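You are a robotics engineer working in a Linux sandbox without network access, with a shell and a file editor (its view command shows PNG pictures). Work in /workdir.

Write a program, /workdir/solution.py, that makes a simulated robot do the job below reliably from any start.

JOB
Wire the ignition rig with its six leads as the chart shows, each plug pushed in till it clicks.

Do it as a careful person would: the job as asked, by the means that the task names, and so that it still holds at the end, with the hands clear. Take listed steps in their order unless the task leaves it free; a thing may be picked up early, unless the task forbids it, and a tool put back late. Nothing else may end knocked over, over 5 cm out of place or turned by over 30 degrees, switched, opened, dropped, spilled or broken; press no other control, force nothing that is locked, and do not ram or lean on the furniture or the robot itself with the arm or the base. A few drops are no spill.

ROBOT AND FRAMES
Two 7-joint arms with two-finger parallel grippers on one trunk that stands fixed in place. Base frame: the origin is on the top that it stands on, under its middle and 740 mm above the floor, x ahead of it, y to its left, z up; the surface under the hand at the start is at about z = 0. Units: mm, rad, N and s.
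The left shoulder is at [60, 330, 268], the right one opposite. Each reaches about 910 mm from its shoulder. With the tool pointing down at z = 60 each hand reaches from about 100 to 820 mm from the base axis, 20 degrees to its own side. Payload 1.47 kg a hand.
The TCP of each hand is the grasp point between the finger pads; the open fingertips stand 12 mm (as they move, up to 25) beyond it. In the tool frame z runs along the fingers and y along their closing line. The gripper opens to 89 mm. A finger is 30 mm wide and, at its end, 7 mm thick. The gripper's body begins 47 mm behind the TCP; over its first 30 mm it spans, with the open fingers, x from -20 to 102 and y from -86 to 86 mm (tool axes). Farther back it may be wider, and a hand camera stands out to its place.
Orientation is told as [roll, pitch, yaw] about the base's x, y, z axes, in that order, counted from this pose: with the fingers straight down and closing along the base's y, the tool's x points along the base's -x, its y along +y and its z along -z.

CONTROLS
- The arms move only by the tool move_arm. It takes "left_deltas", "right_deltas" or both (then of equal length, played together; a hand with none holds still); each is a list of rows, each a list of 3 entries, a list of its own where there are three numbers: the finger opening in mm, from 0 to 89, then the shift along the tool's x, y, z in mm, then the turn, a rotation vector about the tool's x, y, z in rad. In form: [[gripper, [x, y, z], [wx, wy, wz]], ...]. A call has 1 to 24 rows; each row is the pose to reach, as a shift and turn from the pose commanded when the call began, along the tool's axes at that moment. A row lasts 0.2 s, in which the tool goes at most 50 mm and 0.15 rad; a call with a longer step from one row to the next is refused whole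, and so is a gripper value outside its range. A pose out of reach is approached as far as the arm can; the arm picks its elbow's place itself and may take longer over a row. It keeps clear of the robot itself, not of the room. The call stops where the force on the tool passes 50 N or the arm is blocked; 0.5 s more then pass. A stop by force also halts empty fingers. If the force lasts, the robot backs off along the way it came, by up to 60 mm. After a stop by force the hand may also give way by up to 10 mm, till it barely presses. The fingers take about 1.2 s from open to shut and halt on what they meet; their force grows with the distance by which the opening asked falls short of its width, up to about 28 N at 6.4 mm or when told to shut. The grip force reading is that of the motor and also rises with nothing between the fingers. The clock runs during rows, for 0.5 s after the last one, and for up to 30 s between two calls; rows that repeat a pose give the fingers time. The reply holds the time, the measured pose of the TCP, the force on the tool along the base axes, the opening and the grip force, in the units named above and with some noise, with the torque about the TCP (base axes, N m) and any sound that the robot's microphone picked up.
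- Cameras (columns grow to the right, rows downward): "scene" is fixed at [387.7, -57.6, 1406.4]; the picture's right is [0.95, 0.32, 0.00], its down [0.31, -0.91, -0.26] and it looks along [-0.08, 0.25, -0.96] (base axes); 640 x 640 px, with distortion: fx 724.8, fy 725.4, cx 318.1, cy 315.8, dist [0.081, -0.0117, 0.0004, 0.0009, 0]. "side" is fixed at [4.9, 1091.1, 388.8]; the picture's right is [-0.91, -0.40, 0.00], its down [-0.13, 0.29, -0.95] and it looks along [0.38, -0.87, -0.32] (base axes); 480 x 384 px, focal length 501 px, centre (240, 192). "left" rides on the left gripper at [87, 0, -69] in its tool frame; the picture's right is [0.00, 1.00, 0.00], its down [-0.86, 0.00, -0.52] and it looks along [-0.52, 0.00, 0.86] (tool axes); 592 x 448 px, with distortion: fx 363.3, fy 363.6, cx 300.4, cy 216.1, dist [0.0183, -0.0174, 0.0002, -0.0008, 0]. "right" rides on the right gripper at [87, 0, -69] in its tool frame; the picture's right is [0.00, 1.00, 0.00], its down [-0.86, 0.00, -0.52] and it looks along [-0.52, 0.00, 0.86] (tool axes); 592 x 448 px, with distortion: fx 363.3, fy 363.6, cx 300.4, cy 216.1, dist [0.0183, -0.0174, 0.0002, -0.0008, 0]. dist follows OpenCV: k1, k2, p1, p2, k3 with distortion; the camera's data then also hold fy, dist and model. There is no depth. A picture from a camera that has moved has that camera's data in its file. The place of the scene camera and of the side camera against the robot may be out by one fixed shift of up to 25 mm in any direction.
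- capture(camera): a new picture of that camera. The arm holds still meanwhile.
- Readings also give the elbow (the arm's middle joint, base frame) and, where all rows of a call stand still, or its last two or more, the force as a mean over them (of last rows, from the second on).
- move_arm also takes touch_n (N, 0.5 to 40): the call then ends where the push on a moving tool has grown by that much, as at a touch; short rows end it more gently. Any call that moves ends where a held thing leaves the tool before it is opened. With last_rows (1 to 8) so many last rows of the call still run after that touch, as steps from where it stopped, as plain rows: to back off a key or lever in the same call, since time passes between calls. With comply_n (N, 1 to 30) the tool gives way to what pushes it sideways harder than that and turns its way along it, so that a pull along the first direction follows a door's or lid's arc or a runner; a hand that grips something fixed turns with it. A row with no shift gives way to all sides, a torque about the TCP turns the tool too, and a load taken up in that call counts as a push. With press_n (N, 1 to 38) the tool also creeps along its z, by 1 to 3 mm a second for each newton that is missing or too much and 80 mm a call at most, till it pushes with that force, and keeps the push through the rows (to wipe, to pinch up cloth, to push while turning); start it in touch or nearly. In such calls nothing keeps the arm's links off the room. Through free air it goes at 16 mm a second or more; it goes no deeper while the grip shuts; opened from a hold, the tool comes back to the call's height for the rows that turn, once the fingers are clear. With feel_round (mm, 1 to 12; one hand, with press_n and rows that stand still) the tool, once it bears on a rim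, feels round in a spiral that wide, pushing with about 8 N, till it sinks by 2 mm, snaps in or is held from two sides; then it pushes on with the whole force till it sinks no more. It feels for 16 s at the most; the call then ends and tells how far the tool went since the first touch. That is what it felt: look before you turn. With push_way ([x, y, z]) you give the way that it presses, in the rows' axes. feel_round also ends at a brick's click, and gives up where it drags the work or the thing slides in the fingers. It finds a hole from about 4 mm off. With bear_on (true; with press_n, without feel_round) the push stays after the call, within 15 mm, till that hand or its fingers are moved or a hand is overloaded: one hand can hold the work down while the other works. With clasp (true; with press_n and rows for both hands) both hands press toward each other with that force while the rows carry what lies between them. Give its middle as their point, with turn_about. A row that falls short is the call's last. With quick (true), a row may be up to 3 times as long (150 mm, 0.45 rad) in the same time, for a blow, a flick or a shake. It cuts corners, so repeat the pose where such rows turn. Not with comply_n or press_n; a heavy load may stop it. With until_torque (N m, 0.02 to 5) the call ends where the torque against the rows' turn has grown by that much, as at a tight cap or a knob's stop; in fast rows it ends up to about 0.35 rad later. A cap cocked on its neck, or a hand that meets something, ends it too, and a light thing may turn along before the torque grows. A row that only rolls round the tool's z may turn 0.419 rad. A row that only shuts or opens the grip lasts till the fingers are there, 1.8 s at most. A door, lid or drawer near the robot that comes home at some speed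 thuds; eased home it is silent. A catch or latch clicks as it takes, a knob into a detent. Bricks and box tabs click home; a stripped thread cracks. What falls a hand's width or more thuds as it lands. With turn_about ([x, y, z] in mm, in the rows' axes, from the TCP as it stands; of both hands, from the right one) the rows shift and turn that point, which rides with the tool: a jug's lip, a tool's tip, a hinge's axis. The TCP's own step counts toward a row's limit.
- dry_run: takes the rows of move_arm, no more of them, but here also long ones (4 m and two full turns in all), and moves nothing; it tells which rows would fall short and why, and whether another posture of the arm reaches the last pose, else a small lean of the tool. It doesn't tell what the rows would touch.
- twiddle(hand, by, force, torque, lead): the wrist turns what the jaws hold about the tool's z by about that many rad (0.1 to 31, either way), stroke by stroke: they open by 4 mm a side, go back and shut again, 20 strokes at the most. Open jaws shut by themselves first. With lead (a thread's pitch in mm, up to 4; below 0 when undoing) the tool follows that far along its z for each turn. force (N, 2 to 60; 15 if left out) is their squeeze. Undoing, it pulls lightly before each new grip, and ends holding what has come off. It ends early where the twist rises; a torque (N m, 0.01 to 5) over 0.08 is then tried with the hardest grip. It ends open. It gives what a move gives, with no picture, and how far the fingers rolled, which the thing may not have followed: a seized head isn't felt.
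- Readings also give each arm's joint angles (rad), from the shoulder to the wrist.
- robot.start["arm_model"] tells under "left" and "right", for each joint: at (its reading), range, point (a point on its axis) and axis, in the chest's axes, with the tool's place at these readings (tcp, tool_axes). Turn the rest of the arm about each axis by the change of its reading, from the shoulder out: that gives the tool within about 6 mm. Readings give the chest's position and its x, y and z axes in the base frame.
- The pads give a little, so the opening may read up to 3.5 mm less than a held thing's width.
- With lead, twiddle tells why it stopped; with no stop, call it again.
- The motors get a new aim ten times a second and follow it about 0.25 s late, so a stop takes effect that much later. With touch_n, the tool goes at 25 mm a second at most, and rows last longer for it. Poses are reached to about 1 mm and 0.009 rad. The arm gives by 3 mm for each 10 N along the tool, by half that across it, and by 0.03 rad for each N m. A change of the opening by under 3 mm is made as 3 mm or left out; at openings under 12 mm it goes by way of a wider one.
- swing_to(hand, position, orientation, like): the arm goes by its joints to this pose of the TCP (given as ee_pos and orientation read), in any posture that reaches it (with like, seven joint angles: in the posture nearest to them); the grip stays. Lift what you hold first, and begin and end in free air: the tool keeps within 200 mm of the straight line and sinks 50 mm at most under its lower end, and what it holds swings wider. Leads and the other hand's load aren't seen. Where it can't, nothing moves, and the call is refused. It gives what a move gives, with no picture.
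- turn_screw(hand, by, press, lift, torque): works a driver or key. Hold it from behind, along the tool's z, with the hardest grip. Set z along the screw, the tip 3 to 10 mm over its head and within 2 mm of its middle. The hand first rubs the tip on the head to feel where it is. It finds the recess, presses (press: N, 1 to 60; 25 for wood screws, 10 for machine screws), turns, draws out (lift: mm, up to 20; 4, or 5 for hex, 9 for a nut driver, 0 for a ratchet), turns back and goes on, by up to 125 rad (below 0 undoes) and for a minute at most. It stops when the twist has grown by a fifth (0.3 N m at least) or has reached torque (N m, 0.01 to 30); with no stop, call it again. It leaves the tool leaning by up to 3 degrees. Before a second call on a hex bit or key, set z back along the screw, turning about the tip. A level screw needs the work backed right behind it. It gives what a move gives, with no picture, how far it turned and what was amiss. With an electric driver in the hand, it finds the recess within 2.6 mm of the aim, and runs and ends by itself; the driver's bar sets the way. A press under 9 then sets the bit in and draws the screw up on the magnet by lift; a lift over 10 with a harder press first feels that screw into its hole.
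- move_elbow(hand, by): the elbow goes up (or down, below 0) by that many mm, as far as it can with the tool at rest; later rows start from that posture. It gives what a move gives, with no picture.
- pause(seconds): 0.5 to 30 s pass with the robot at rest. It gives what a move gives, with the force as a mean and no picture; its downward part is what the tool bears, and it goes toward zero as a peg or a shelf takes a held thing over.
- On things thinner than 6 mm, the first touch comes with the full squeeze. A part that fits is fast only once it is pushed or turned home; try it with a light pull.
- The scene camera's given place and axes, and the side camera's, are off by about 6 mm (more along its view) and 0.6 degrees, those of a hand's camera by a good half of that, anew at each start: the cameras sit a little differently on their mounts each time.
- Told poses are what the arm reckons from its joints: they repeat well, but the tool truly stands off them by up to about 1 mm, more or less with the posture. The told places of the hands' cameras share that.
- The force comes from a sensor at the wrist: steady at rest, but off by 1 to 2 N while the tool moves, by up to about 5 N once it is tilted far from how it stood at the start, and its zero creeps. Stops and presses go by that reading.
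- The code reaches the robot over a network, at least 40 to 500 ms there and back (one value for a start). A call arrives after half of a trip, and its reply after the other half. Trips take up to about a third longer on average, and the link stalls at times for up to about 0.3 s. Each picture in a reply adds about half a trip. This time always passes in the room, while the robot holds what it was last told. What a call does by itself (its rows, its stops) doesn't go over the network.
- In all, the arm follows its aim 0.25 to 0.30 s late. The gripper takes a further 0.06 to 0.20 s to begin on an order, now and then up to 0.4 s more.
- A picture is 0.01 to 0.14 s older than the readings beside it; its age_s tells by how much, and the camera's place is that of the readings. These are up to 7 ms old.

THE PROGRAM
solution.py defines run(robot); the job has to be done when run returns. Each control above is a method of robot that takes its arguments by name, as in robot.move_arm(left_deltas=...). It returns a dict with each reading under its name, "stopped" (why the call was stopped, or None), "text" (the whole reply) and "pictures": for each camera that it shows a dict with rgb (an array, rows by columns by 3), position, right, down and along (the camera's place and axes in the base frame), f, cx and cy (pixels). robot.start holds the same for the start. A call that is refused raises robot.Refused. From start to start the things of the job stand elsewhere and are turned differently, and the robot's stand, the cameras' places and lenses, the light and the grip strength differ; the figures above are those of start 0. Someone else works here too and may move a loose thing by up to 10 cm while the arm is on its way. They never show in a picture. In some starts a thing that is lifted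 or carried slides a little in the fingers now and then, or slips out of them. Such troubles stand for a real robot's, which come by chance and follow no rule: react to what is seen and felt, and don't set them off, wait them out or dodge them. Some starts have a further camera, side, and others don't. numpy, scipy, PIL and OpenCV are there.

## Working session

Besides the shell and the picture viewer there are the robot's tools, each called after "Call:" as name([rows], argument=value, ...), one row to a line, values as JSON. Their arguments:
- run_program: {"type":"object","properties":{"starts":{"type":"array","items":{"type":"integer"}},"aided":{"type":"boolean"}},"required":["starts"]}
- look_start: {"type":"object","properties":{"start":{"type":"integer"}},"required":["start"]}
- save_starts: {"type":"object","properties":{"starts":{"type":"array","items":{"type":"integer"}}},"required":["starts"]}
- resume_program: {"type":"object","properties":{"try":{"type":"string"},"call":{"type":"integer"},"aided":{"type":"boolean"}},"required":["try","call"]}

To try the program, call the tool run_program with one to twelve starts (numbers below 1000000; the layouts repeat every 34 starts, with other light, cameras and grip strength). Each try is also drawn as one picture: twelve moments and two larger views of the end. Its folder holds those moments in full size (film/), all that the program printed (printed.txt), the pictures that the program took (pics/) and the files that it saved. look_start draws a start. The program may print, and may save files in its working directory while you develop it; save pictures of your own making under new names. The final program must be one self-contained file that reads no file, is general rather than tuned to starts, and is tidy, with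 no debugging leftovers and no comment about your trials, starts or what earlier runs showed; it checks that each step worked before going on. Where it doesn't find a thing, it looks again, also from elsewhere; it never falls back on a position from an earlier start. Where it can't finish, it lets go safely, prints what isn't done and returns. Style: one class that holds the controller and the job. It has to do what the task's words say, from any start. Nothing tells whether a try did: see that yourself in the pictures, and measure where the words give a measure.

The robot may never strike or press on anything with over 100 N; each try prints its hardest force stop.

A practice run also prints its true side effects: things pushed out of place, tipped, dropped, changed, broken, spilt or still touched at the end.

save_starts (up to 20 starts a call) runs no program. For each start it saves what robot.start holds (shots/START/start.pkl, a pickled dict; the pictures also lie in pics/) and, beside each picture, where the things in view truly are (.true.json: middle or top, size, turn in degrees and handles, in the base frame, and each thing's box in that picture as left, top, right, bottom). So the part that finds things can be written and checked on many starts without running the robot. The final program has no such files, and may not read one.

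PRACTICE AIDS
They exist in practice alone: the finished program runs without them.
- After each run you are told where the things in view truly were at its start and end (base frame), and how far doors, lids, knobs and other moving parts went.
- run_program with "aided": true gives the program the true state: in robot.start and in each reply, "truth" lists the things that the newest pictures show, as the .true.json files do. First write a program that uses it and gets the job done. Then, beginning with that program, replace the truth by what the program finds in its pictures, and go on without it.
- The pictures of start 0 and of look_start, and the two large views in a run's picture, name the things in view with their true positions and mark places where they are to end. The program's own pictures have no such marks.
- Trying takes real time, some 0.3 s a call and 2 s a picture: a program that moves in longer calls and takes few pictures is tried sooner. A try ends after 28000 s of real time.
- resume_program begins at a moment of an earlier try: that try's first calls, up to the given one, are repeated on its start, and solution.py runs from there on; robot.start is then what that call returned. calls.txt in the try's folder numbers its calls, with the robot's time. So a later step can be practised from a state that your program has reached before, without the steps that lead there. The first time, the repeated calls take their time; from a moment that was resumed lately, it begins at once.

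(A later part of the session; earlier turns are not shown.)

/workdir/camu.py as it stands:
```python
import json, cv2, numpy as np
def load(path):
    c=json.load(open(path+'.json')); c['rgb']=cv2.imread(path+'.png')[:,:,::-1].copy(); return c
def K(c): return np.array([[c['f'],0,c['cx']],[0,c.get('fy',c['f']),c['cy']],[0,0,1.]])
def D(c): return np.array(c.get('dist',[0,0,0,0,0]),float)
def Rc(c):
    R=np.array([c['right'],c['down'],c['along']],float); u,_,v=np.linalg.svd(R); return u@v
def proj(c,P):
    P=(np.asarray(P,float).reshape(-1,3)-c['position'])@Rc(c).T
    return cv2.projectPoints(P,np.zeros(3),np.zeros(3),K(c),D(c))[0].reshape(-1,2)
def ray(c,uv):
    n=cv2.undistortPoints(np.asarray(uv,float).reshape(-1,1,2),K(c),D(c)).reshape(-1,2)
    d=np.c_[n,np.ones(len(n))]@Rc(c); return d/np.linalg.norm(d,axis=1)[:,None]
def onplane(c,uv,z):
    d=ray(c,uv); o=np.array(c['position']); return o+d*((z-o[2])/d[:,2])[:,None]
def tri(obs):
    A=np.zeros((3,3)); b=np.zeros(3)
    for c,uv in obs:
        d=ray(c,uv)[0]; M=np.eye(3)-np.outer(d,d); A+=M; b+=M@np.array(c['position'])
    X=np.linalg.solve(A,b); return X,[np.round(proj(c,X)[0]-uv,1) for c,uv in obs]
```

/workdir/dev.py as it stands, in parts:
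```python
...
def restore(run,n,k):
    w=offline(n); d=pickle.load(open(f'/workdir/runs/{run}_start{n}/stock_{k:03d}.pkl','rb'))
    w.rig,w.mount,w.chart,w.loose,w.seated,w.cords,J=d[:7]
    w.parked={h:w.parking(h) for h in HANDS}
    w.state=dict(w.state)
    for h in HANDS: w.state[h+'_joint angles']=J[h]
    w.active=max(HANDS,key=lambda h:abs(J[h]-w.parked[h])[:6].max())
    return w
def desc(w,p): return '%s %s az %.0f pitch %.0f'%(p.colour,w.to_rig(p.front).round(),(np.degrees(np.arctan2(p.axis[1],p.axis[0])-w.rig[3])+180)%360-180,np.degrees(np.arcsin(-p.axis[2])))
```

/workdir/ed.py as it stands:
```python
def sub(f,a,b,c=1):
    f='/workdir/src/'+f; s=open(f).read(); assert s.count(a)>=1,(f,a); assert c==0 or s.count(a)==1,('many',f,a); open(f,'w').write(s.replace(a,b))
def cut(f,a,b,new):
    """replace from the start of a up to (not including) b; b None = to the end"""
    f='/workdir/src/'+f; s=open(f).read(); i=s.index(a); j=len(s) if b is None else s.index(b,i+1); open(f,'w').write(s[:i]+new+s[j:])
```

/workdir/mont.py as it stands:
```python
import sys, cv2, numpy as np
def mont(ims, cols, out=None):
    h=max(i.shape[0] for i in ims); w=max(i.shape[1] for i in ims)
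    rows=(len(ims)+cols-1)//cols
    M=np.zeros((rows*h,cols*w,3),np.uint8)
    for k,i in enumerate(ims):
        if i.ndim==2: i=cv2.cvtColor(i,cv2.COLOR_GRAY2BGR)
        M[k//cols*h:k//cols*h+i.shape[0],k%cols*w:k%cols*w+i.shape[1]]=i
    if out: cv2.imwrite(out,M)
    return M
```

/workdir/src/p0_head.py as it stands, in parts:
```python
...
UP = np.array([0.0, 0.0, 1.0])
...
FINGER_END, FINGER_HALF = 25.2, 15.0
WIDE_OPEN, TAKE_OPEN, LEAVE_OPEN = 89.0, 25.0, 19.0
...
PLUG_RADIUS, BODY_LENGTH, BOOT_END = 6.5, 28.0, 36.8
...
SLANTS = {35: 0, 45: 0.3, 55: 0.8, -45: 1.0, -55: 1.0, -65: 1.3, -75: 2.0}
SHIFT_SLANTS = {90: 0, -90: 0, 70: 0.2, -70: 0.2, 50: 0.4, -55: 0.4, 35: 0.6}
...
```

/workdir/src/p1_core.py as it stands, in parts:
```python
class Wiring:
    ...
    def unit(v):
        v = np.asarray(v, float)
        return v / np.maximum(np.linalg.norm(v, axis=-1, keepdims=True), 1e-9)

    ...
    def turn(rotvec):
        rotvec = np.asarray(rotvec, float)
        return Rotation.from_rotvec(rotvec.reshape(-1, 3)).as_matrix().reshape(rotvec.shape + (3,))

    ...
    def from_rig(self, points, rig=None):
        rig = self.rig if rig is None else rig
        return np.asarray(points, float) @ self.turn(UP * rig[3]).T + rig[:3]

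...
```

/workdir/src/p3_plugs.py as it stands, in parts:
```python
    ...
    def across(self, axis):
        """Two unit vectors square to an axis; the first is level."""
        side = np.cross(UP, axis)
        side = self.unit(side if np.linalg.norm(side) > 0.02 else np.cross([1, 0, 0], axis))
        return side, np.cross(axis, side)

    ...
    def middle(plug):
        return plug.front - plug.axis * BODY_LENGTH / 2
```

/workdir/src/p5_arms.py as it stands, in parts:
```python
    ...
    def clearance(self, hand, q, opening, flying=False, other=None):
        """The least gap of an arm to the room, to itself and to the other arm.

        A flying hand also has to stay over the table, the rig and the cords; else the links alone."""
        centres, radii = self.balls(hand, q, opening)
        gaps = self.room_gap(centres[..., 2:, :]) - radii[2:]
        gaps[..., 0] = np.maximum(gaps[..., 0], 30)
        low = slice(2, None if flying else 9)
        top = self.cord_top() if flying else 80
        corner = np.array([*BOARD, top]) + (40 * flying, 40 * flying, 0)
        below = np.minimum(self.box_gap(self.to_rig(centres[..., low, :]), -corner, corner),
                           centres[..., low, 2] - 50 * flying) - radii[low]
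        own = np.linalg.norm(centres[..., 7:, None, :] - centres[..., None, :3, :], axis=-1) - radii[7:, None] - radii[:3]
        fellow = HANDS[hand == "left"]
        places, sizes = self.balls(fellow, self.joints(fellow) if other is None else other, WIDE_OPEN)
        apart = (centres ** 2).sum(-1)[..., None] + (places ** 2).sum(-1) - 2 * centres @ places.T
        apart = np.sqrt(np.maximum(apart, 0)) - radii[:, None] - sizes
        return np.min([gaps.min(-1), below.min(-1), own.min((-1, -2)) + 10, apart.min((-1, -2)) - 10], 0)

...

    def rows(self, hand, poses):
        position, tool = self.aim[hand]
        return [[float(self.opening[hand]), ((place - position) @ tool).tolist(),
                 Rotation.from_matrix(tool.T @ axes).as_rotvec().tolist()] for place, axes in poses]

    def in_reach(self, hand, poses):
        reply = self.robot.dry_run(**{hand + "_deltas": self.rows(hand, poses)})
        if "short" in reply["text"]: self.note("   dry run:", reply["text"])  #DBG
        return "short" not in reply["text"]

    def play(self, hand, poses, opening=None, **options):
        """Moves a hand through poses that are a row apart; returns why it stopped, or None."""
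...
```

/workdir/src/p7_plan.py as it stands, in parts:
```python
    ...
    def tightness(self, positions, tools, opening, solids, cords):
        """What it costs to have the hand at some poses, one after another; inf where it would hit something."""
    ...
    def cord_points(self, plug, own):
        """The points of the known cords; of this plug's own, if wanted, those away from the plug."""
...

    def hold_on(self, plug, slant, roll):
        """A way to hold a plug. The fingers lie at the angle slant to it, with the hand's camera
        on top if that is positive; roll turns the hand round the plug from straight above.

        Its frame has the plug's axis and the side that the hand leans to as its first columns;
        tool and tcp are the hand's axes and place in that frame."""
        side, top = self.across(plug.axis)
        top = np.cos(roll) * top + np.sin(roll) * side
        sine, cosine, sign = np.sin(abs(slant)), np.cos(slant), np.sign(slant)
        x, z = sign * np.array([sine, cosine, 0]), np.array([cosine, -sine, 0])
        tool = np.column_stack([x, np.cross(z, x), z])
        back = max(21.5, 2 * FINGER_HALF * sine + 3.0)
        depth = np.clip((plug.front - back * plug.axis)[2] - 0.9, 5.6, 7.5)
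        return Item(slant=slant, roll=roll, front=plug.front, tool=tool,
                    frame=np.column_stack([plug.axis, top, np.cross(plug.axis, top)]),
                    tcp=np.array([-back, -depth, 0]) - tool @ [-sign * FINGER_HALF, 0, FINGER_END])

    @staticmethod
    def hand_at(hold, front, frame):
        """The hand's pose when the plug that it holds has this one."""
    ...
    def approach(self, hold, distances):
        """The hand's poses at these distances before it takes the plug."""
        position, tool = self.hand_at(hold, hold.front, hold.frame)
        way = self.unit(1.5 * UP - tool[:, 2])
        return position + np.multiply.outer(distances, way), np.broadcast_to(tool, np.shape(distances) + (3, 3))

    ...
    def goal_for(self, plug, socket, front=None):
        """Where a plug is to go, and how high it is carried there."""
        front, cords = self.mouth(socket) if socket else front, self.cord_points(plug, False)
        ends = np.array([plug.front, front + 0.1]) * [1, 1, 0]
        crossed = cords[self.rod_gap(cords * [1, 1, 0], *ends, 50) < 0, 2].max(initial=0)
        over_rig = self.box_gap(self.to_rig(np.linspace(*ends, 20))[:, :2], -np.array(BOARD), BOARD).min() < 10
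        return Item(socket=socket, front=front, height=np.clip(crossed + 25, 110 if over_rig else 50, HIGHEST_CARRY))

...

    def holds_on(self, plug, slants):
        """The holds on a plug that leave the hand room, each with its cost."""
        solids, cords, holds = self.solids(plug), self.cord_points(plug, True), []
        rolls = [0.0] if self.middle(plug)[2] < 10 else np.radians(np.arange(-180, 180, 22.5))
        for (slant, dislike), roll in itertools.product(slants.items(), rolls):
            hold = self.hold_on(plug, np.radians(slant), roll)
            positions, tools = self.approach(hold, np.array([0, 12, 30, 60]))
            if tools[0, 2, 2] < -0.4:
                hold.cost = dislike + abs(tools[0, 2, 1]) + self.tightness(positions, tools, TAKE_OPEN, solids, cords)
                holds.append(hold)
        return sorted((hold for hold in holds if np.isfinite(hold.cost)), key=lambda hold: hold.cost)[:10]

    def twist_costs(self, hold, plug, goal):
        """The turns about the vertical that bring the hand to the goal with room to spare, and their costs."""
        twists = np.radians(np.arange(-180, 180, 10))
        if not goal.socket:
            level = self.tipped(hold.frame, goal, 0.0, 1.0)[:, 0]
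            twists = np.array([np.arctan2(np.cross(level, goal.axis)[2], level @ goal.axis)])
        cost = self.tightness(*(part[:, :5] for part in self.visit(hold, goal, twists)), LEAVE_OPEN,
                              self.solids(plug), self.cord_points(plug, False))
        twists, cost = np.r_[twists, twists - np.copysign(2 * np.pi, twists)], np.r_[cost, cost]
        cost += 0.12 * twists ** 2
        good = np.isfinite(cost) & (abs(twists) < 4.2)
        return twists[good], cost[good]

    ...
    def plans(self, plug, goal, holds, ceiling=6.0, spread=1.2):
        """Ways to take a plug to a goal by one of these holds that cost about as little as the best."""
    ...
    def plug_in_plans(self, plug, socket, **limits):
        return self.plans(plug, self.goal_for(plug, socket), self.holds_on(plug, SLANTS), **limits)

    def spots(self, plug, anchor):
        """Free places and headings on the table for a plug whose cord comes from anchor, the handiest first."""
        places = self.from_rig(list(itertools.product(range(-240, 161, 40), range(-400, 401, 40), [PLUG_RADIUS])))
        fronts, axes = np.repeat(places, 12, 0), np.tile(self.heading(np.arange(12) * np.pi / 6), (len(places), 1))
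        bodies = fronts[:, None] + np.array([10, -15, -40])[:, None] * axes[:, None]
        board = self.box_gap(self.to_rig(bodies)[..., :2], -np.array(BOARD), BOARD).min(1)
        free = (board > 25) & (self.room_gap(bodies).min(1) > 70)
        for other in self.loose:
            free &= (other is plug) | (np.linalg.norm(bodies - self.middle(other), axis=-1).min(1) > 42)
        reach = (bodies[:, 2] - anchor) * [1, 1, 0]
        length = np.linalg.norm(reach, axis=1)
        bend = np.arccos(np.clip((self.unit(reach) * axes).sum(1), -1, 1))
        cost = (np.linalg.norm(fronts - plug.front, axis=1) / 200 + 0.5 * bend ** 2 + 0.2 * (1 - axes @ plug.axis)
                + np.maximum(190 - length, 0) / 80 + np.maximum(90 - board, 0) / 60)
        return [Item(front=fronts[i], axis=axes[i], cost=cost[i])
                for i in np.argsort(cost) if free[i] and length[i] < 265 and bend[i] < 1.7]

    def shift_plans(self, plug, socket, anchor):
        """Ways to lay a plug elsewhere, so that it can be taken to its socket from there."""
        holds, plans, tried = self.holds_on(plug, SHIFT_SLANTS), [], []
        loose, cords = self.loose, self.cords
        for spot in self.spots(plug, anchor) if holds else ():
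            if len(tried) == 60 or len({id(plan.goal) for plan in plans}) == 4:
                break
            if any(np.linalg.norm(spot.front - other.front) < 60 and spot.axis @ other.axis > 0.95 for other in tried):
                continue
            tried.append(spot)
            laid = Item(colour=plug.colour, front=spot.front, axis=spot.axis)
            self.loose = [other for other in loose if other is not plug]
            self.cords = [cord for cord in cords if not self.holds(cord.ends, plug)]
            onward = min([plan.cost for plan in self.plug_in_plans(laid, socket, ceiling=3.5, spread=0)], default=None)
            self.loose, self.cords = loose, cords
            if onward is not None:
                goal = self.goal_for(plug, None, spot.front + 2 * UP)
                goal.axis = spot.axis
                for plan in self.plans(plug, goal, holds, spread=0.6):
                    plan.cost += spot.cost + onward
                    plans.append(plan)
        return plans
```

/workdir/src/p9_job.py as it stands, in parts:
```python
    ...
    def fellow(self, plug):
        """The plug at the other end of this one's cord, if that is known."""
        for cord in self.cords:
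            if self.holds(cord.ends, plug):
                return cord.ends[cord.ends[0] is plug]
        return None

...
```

```bash
cd /workdir; cat > /tmp/e1.py <<'E'
from ed import *
cut('p5_arms.py','    def rows(','    def in_reach(','''    def rows(self, hand, poses):
        """Poses as rows of a call; the turns run on smoothly past a half turn."""
        position, tool = self.aim[hand]
        rows, last = [], np.zeros(3)
        for place, axes in poses:
            spin = Rotation.from_matrix(tool.T @ axes).as_rotvec()
            last = min(spin, spin - 2 * np.pi * self.unit(spin), key=lambda other: np.linalg.norm(other - last))
            rows.append([float(self.opening[hand]), ((place - position) @ tool).tolist(), last.tolist()])
        return rows

''')
sub('p5_arms.py','apart.min((-1, -2)) - 10]','apart.min((-1, -2)) - 35]')
# ---- plan
cut('p7_plan.py','    def hold_on(','    @staticmethod\n    def hand_at','''    def hold_on(self, plug, slant, roll, back=None):
        """A way to hold a plug. The fingers lie at the angle slant to it, with the hand's camera
        on top if that is positive; roll turns the hand round the plug from straight above,
        and the fingers' ends reach from back behind the plug's front toward it.

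        Its frame has the plug's axis and the side that the hand leans to as its first columns;
        tool and tcp are the hand's axes and place in that frame."""
        side, top = self.across(plug.axis)
        top = np.cos(roll) * top + np.sin(roll) * side
        sine, cosine, sign = np.sin(abs(slant)), np.cos(slant), np.sign(slant)
        x, z = sign * np.array([sine, cosine, 0]), np.array([cosine, -sine, 0])
        tool = np.column_stack([x, np.cross(z, x), z])
        back = back or max(21.5, 2 * FINGER_HALF * sine + 3.0)
        corners = plug.front - back * plug.axis + np.outer([0, 2 * FINGER_HALF], sine * plug.axis + cosine * top)
        depth = np.clip(corners[:, 2].min() - 0.9, 4.5 if plug.colour else 1.2, 7.5)
        return Item(slant=slant, roll=roll, back=back, front=plug.front, tool=tool,
                    frame=np.column_stack([plug.axis, top, np.cross(plug.axis, top)]),
                    tcp=np.array([-back, -depth, 0]) - tool @ [-sign * FINGER_HALF, 0, FINGER_END])

''')
cut('p7_plan.py','    def holds_on(','    def twist_costs','''    def holds_on(self, plug, slants, backs=(None,)):
        """The holds on a plug that leave the hand room, each with its cost."""
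        solids, cords, holds = self.solids(plug), self.cord_points(plug, True), []
        rolls = [0.0] if self.middle(plug)[2] < 10 else np.radians(np.arange(-180, 180, 22.5))
        for (slant, dislike), roll in itertools.product(slants.items(), rolls):
            for rank, back in enumerate(backs):
                hold = self.hold_on(plug, np.radians(slant), roll, back)
                positions, tools = self.approach(hold, np.array([0, 12, 30, 60]))
                hold.cost = dislike + 0.4 * rank + abs(tools[0, 2, 1])
                if tools[0, 2, 2] < -0.4:
                    hold.cost += self.tightness(positions, tools, TAKE_OPEN, solids, cords)
                    if np.isfinite(hold.cost):
                        holds.append(hold)
                        break
        return sorted(holds, key=lambda hold: hold.cost)[:10]

''')
sub('p7_plan.py','''places = self.from_rig(list(itertools.product(range(-240, 161, 40), range(-400, 401, 40), [PLUG_RADIUS])))
''','''places = self.from_rig(list(itertools.product(range(-240, 161, 40), range(-400, 401, 40), [0])))
        places[:, 2] = PLUG_RADIUS
''')
sub('p7_plan.py',"self.holds_on(plug, SHIFT_SLANTS), [], []","self.holds_on(plug, SHIFT_SLANTS, (None, 22, 14)), [], []")
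E
python /tmp/e1.py; python t_np.py 008 16 31 0 5
```

```text
16 20 ('orange', 'B', '1') 1
   orange [ 73. 233.   6.] az 45 pitch 16 direct 0 [] 0.1s
      shift 23 2.9s
         right slant -70 roll 0 twist 29 [ 40. 320.   9.] cost 3.7
         right slant 70 roll 0 twist 29 [ 40. 320.   9.] cost 3.7
16 31 ('orange', 'A', '2') 2
   orange [ 90. 255.   7.] az 103 pitch 10 direct 0 [] 0.0s
      shift 0 0.0s
16 42 ('red', 'battery', '3V') 3V
16 111 ('blue', 'switch', 'SW') SW
   blue [ -82. -258.    7.] az -54 pitch 0 direct 0 [] 0.0s
      shift 0 16.9s
31 131 ('red', 'battery', '3V') 3V
   red [-98. 231.   6.] az 93 pitch 23 direct 0 [] 0.1s
      shift 0 15.4s
31 145 ('orange', 'C', '4') 4
   orange [ 208. -217.    7.] az -20 pitch 0 direct 0 [] 0.4s
      shift 0 18.3s
31 145 ('orange', 'D', '3') D
   orange [ -32. -252.    7.] az 63 pitch 0 direct 0 [] 0.0s
      shift 0 0.0s
   orange [   6. -271.    7.] az 63 pitch 0 direct 0 [] 0.0s
      shift 0 0.0s
0 20 ('orange', 'B', '1') 1
   orange [ 53. 306.   7.] az 103 pitch 0 direct 4 [np.float64(3.4), np.float64(3.7), np.float64(3.8)] 0.3s
      shift 20 2.5s
         left slant -90 roll 0 twist -44 [ 80. 320.   9.] cost 2.9
         left slant 90 roll 0 twist -44 [ 80. 320.   9.] cost 2.9
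0 64 ('red', 'battery', '3V') 3V
   red [-129.   98.    7.] az -151 pitch 32 direct 0 [] 0.2s
      shift 0 23.8s
0 100 ('orange', 'D', '3') 3
   orange [  32. -280.    7.] az -32 pitch 0 direct 0 [] 0.5s
      shift 16 2.7s
         left slant 90 roll 0 twist -59 [  40. -400.    9.] cost 2.7
         left slant 90 roll 0 twist -29 [ 120. -360.    9.] cost 2.8
0 142 ('blue', 'switch', 'SW') SW
   blue [-110. -241.    7.] az 44 pitch 0 direct 0 [] 0.9s
      shift 9 2.2s
         left slant -90 roll 0 twist 196 [-160. -360.    9.] cost 5.0
         right slant -90 roll 0 twist -134 [ -80. -400.    9.] cost 5.1
5 146 ('blue', 'switch', 'SW') switch
   blue [-148. -156.    7.] az 102 pitch 0 direct 0 [] 0.1s
      shift 0 16.1s
   blue [-187. -164.   10.] az 98 pitch -6 direct 0 [] 0.3s
      shift 9 4.8s
         right slant 70 roll 0 twist 37 [-240.   80.    9.] cost 5.1
         left slant 70 roll 0 twist 37 [-240.   -0.    9.] cost 5.3
```

```bash
cd /workdir; cat > t_sp.py <<'E'
from dev import *
run,n,k,col,so=sys.argv[1],int(sys.argv[2]),int(sys.argv[3]),sys.argv[4],sys.argv[5]; w=restore(run,n,k)
p=[p for p in w.loose if p.colour==col][int(sys.argv[6]) if len(sys.argv)>6 else 0]
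print([desc(w,x) for x in w.loose])
f=w.fellow(p); anchor=f.front-BOOT_END*f.axis if f else p.front-100*p.axis
H=w.holds_on(p,SHIFT_SLANTS,(None,22,14)); S=w.spots(p,anchor)
print(desc(w,p),'fellow',f and desc(w,f),'holds',[(round(np.degrees(h.slant)),round(np.degrees(h.roll)),round(h.back),round(float(h.cost),1)) for h in H],'spots',len(S))
for s in S[:40:3]:
    laid=Item(colour=p.colour,front=s.front,axis=s.axis); loose,cords=w.loose,w.cords
    w.loose=[o for o in loose if o is not p]; w.cords=[c for c in cords if not w.holds(c.ends,p)]
    t=time.time(); P=w.plug_in_plans(laid,so,ceiling=8,spread=0); t=time.time()-t; HH=w.holds_on(laid,SLANTS)
    tc=[min(w.twist_costs(h,laid,w.goal_for(laid,so))[1],default=9) for h in HH]
    w.loose,w.cords=loose,cords
    goal=w.goal_for(p,None,s.front+2*UP); goal.axis=s.axis
    print(desc(w,laid),'%.1f'%s.cost,'onward',min([round(x.cost,1) for x in P],default=None),'%.2fs'%t,[(round(np.degrees(h.slant)),round(float(h.cost),1),round(float(c),1)) for h,c in zip(HH,tc)][:4],[w.twist_costs(h,p,goal)[1] for h in H[:2]],len(w.plans(p,goal,H)))
E
python t_sp.py 008 16 111 blue SW; python t_sp.py 008 31 131 red 3V; python t_sp.py 008 0 64 red 3V;python t_sp.py 008 5 146 blue switch 0
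```

```text
['blue [ -82. -258.    7.] az -54 pitch 0', 'orange [ 92. 254.   7.] az 103 pitch 10', 'orange [ 78. 235.   7.] az 46 pitch 22', 'orange [ 26. 151.  41.] az -51 pitch 89', 'red [-32. 167.  33.] az -3 pitch 50']
blue [ -82. -258.    7.] az -54 pitch 0 fellow blue [ -48. -157.   41.] az 135 pitch 90 holds [(90, 0, 33, 0.5), (-90, 0, 33, 0.5), (70, 0, 22, 1.4), (-70, 0, 22, 1.5)] spots 352
blue [-160. -360.    7.] az -105 pitch -0 0.8 onward None 0.29s [(35, 0.5, 12.2), (45, 0.8, 12.0), (55, 1.3, 11.9), (-55, 1.6, 11.9)] [array([0.1]), array([0.1])] 2
blue [-120. -360.    7.] az -105 pitch -0 0.8 onward None 0.30s [(35, 0.5, 12.2), (45, 0.8, 12.0), (55, 1.3, 11.9), (-65, 1.8, 12.3)] [array([0.1]), array([0.1])] 2
blue [   0. -400.    7.] az -75 pitch -0 0.8 onward None 0.26s [(35, 0.5, 12.4), (45, 0.8, 12.2), (55, 1.3, 12.1), (-55, 1.5, 12.1)] [array([0.02]), array([0.02])] 2
blue [-120. -360.    7.] az -75 pitch -0 0.9 onward None 0.26s [(35, 0.5, 12.4), (45, 0.8, 12.2), (55, 1.3, 12.1), (-55, 1.5, 12.1)] [array([0.02]), array([0.02])] 2
blue [ -80. -360.    7.] az -75 pitch -0 0.9 onward None 0.29s [(35, 0.5, 12.4), (45, 0.8, 12.2), (55, 1.3, 12.1), (-55, 1.7, 12.1)] [array([0.02]), array([0.02])] 2
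blue [  40. -360.    7.] az -75 pitch -0 0.9 onward None 0.31s [(35, 0.6, 12.4), (45, 0.8, 12.2), (55, 1.3, 12.1), (-55, 1.7, 12.1)] [array([0.02]), array([0.02])] 2
blue [-120. -400.    7.] az -75 pitch -0 1.0 onward None 0.29s [(35, 0.5, 12.4), (45, 0.8, 12.2), (55, 1.3, 12.1), (-55, 1.5, 12.1)] [array([0.02]), array([0.02])] 2
blue [-200. -360.    7.] az -135 pitch -0 1.0 onward None 0.29s [(35, 0.5, 12.1), (45, 0.8, 11.9), (55, 1.3, 11.8), (-55, 1.5, 11.8)] [array([0.24]), array([0.24])] 2
blue [-120. -360.    7.] az -135 pitch -0 1.0 onward None 0.28s [(35, 0.5, 12.1), (45, 0.8, 11.9), (55, 1.3, 11.8), (-55, 1.5, 11.8)] [array([0.24]), array([0.24])] 2
blue [-240. -320.    7.] az -135 pitch -0 1.0 onward None 0.31s [(35, 0.5, 12.1), (45, 0.8, 11.9), (55, 1.3, 11.8), (-55, 1.5, 11.8)] [array([0.24]), array([0.24])] 2
blue [   0. -400.    7.] az -45 pitch -0 1.1 onward None 0.30s [(35, 0.5, 12.6), (45, 0.8, 12.4), (55, 1.3, 12.4), (-55, 1.5, 12.4)] [array([0.]), array([0.])] 2
blue [   0. -360.    7.] az -45 pitch -0 1.1 onward None 0.29s [(35, 0.5, 12.6), (45, 0.8, 12.4), (55, 1.3, 12.4), (-55, 1.5, 12.4)] [array([0.]), array([0.])] 2
blue [-120. -400.    7.] az -135 pitch -0 1.1 onward None 0.27s [(35, 0.5, 12.1), (45, 0.8, 11.9), (55, 1.3, 11.8), (-55, 1.5, 11.8)] [array([0.24]), array([0.24])] 2
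blue [-240. -360.    7.] az -135 pitch -0 1.1 onward None 0.29s [(35, 0.5, 12.1), (45, 0.8, 11.9), (55, 1.3, 11.8), (-55, 1.5, 11.8)] [array([0.24]), array([0.24])] 2
['red [-98. 231.   6.] az 93 pitch 23', 'orange [ 25. 152.  44.] az -31 pitch 89']
red [-98. 231.   6.] az 93 pitch 23 fellow red [-48. 157.  41.] az 179 pitch 90 holds [(70, 0, 22, 0.6), (-70, 0, 22, 0.6), (-55, 0, 22, 0.9), (50, 0, 22, 1.1)] spots 233
red [-160.  360.    7.] az 119 pitch -0 0.7 onward None 0.47s [(35, 0.5, 6.6), (45, 0.8, 6.4), (55, 1.3, 6.3), (-55, 1.5, 6.3)] [array([0.47]), array([0.47])] 2
red [-80. 400.   7.] az 89 pitch -0 0.9 onward None 0.44s [(35, 0.5, 6.7), (45, 0.8, 6.6), (55, 1.3, 6.5), (-55, 1.5, 6.5)] [array([0.44]), array([0.44])] 2
red [-200.  320.    7.] az 149 pitch -0 0.9 onward None 0.50s [(35, 0.5, 6.5), (45, 0.8, 6.3), (55, 1.3, 6.2), (-55, 1.5, 6.2)] [array([0.56]), array([0.56])] 2
red [-160.  360.    7.] az 89 pitch -0 0.9 onward None 0.30s [(35, 0.5, 6.7), (45, 0.8, 6.6), (55, 1.3, 6.5), (-55, 1.5, 6.5)] [array([0.44]), array([0.44])] 2
red [-160.  400.    7.] az 119 pitch -0 0.9 onward None 0.45s [(35, 0.5, 6.6), (45, 0.8, 6.4), (55, 1.3, 6.3), (-55, 1.5, 6.3)] [array([0.47]), array([0.47])] 2
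red [-240.  320.    7.] az 119 pitch -0 1.0 onward None 0.32s [(35, 0.5, 6.6), (45, 0.8, 6.4), (55, 1.3, 6.3), (-55, 1.5, 6.3)] [array([0.47]), array([0.47])] 0
red [-160.  360.    7.] az 149 pitch -0 1.0 onward None 0.46s [(35, 0.5, 6.5), (45, 0.8, 6.3), (55, 1.3, 6.2), (-55, 1.5, 6.2)] [array([0.56]), array([0.56])] 2
red [-200.  360.    7.] az 149 pitch -0 1.0 onward None 0.54s [(35, 0.5, 6.5), (45, 0.8, 6.3), (55, 1.3, 6.2), (-55, 1.5, 6.2)] [array([0.56]), array([0.56])] 2
red [-80. 360.   7.] az 119 pitch -0 1.1 onward None 0.41s [(35, 0.5, 6.6), (45, 0.8, 6.4), (55, 1.3, 6.3), (-55, 1.5, 6.3)] [array([0.47]), array([0.47])] 2
red [-240.  240.    7.] az 149 pitch -0 1.1 onward None 0.25s [(45, 0.9, 6.3), (55, 1.3, 6.2), (-75, 2.6, 6.5)] [array([0.56]), array([0.74])] 0
red [-240.  360.    7.] az 149 pitch -0 1.1 onward None 0.50s [(35, 0.5, 6.5), (45, 0.8, 6.3), (55, 1.3, 6.2), (-55, 1.5, 6.2)] [array([0.56]), array([0.56])] 2
red [  0. 360.   7.] az 89 pitch -0 1.1 onward None 0.36s [(45, 0.8, 6.6), (55, 1.3, 6.5), (35, 1.4, 6.7), (-55, 1.7, 6.5)] [array([0.44]), array([0.44])] 2
red [-160.  320.    7.] az 149 pitch -0 1.1 onward None 0.47s [(35, 0.5, 6.5), (45, 0.8, 6.3), (55, 1.3, 6.2), (-55, 1.5, 6.2)] [array([0.56]), array([0.56])] 2
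red [-120.  360.    7.] az 149 pitch -0 1.1 onward None 0.53s [(35, 0.5, 6.5), (45, 0.8, 6.3), (55, 1.3, 6.2), (-55, 1.5, 6.2)] [array([0.56]), array([0.56])] 2
['orange [ 54. 308.   7.] az 107 pitch 0', 'red [-129.   98.    7.] az -151 pitch 32']
red [-129.   98.    7.] az -151 pitch 32 fellow None holds [(70, 0, 31, 0.4), (-70, 0, 31, 0.4), (-55, 0, 28, 0.7), (50, 0, 26, 1.3)] spots 217
red [-240.  -80.    7.] az -120 pitch -0 1.1 onward None 0.32s [(35, 0.5, 0.1), (45, 0.8, 0.1), (55, 1.3, 0.1), (-55, 1.5, 0.1)] [array([0.48]), array([0.48])] 0
red [-240.  240.    7.] az 150 pitch -0 1.2 onward None 0.27s [(45, 0.9, 0.0), (55, 1.3, 0.0), (-75, 2.5, 0.1)] [array([0.57]), array([], dtype=float64)] 0
red [-200.  -80.    7.] az -90 pitch -0 1.4 onward None 0.34s [(35, 0.5, 0.2), (45, 0.8, 0.2), (55, 1.3, 0.2), (-55, 1.5, 0.2)] [array([0.58]), array([0.58])] 0
red [-240.  320.    7.] az 150 pitch -0 1.4 onward 1.8 0.48s [(35, 0.5, 0.0), (45, 0.8, 0.0), (55, 1.3, 0.0), (-55, 1.5, 0.0)] [array([0.57]), array([0.57])] 0
red [-240.  240.    7.] az 120 pitch -0 1.5 onward None 0.44s [(35, 0.5, 0.0), (45, 0.8, 0.0), (55, 1.3, 0.0), (-55, 1.5, 0.0)] [array([0.73]), array([0.73])] 0
red [-160.  360.    7.] az 120 pitch -0 1.5 onward 1.6 0.46s [(35, 0.5, 0.0), (45, 0.8, 0.0), (55, 1.3, 0.0), (-55, 1.5, 0.0)] [array([0.73]), array([0.73])] 0
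red [-200.  360.    7.] az 120 pitch -0 1.6 onward 2.4 0.49s [(35, 0.5, 0.0), (45, 0.8, 0.0), (55, 1.3, 0.0), (-55, 1.5, 0.0)] [array([0.73]), array([0.73])] 0
red [-200.  360.    7.] az 150 pitch -0 1.6 onward 1.3 0.25s [(35, 0.5, 0.0), (45, 0.8, 0.0), (55, 1.3, 0.0), (-55, 1.5, 0.0)] [array([0.57]), array([0.57])] 0
red [-240.  360.    7.] az 120 pitch -0 1.6 onward None 0.42s [(35, 0.5, 0.0), (45, 0.8, 0.0), (55, 1.3, 0.0), (-55, 1.5, 0.0)] [array([0.73]), array([0.73])] 0
red [-120.  360.    7.] az 90 pitch -0 1.7 onward None 0.41s [(35, 0.5, 0.0), (45, 0.8, 0.1), (55, 1.3, 0.1), (-65, 1.8, 0.3)] [array([0.96]), array([0.96])] 0
red [-240.  320.    7.] az 180 pitch -0 1.7 onward 2.1 0.57s [(35, 0.5, 0.0), (45, 0.8, 0.0), (55, 1.3, 0.0), (-55, 1.5, 0.0)] [array([0.47]), array([0.47])] 0
red [-80. 360.   7.] az 90 pitch -0 1.7 onward None 0.42s [(35, 0.7, 0.0), (45, 0.8, 0.1), (55, 1.3, 0.1), (-65, 1.8, 0.3)] [array([0.96]), array([0.96])] 0
red [-200.  400.    7.] az 120 pitch -0 1.7 onward 1.7 0.43s [(35, 0.5, 0.0), (45, 0.8, 0.0), (55, 1.3, 0.0), (-55, 1.5, 0.0)] [array([0.73]), array([0.73])] 0
red [-120.  400.    7.] az 120 pitch -0 1.8 onward 1.3 0.32s [(35, 0.5, 0.0), (45, 0.8, 0.0), (55, 1.3, 0.0), (-55, 1.5, 0.0)] [array([0.73]), array([0.73])] 0
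['orange [  38. -270.    7.] az -123 pitch 0', 'blue [-148. -156.    7.] az 102 pitch 0', 'blue [-187. -164.   10.] az 98 pitch -6']
blue [-148. -156.    7.] az 102 pitch 0 fellow blue [-187. -164.   10.] az 98 pitch -6 holds [(35, 0, 22, 1.6)] spots 149
blue [-240.   40.    7.] az 105 pitch -0 1.1 onward None 0.43s [(35, 0.5, 0.9), (45, 0.8, 1.1), (55, 1.3, 1.2), (-55, 1.5, 1.1)] [array([0.])] 0
blue [-240.   80.    7.] az 105 pitch -0 1.3 onward 3.0 0.42s [(35, 0.5, 0.9), (45, 0.8, 1.1), (55, 1.3, 1.2), (-55, 1.5, 1.1)] [array([0.])] 0
blue [-240.   -0.    7.] az 135 pitch -0 1.3 onward 2.3 0.47s [(35, 0.5, 0.7), (45, 0.8, 0.7), (55, 1.3, 0.8), (-65, 1.8, 0.9)] [array([0.19])] 0
blue [-200.   -0.    7.] az 75 pitch -0 1.4 onward None 0.33s [(35, 0.5, 0.7), (45, 0.8, 0.7), (55, 1.3, 0.8), (-55, 1.5, 0.7)] [array([0.03])] 0
blue [-200.   -0.    7.] az 105 pitch -0 1.4 onward 2.2 0.36s [(35, 0.7, 0.9), (45, 0.8, 1.1), (55, 1.3, 1.2), (-55, 1.5, 1.1)] [array([0.15])] 0
blue [-240.   80.    7.] az 135 pitch -0 1.5 onward 2.2 0.43s [(35, 0.7, 0.7), (45, 0.8, 0.7), (55, 1.3, 0.8), (-55, 1.6, 0.8)] [array([0.2])] 0
blue [-240.  -40.    7.] az 135 pitch -0 1.6 onward 2.7 0.57s [(45, 0.8, 0.7), (35, 0.8, 0.7), (55, 1.3, 0.8), (-65, 1.8, 0.9)] [array([0.44])] 0
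blue [-240.  -40.    7.] az 75 pitch -0 1.7 onward None 0.33s [(35, 0.5, 0.7), (45, 0.8, 0.7), (55, 1.3, 0.8), (-55, 1.5, 0.7)] [array([0.03])] 0
blue [  40. -320.    7.] az -45 pitch -0 1.7 onward 0.9 0.10s [(45, 0.8, 0.0), (35, 1.0, 0.0), (55, 1.3, 0.0), (-65, 1.8, 0.0)] [array([1.14, 2.01])] 0
blue [-200.  -40.    7.] az 105 pitch -0 1.7 onward 2.4 0.44s [(35, 0.8, 0.9), (45, 0.8, 1.1), (55, 1.3, 1.2), (-55, 1.6, 1.1)] [array([0.19])] 0
blue [  40. -360.    7.] az -45 pitch -0 1.8 onward 1.2 0.26s [(35, 0.5, 0.0), (45, 0.8, 0.0), (55, 1.3, 0.0), (-55, 1.5, 0.0)] [array([0.79, 1.66])] 0
blue [   0. -400.    7.] az -45 pitch -0 1.8 onward 4.5 0.66s [(35, 0.5, 0.0), (45, 0.8, 0.0), (55, 1.3, 0.0), (-55, 1.5, 0.0)] [array([0.79, 1.66])] 0
blue [-160.   40.    7.] az 75 pitch -0 1.8 onward 5.4 0.43s [(35, 0.5, 0.7), (45, 0.8, 0.7), (55, 1.3, 0.8), (-55, 1.5, 0.7)] [array([0.03])] 0
blue [  40. -320.    7.] az 15 pitch -0 1.8 onward None 0.49s [(35, 0.5, 0.2), (45, 0.8, 0.2), (55, 1.3, 0.3), (-55, 1.5, 0.2)] [array([0.28])] 0
```

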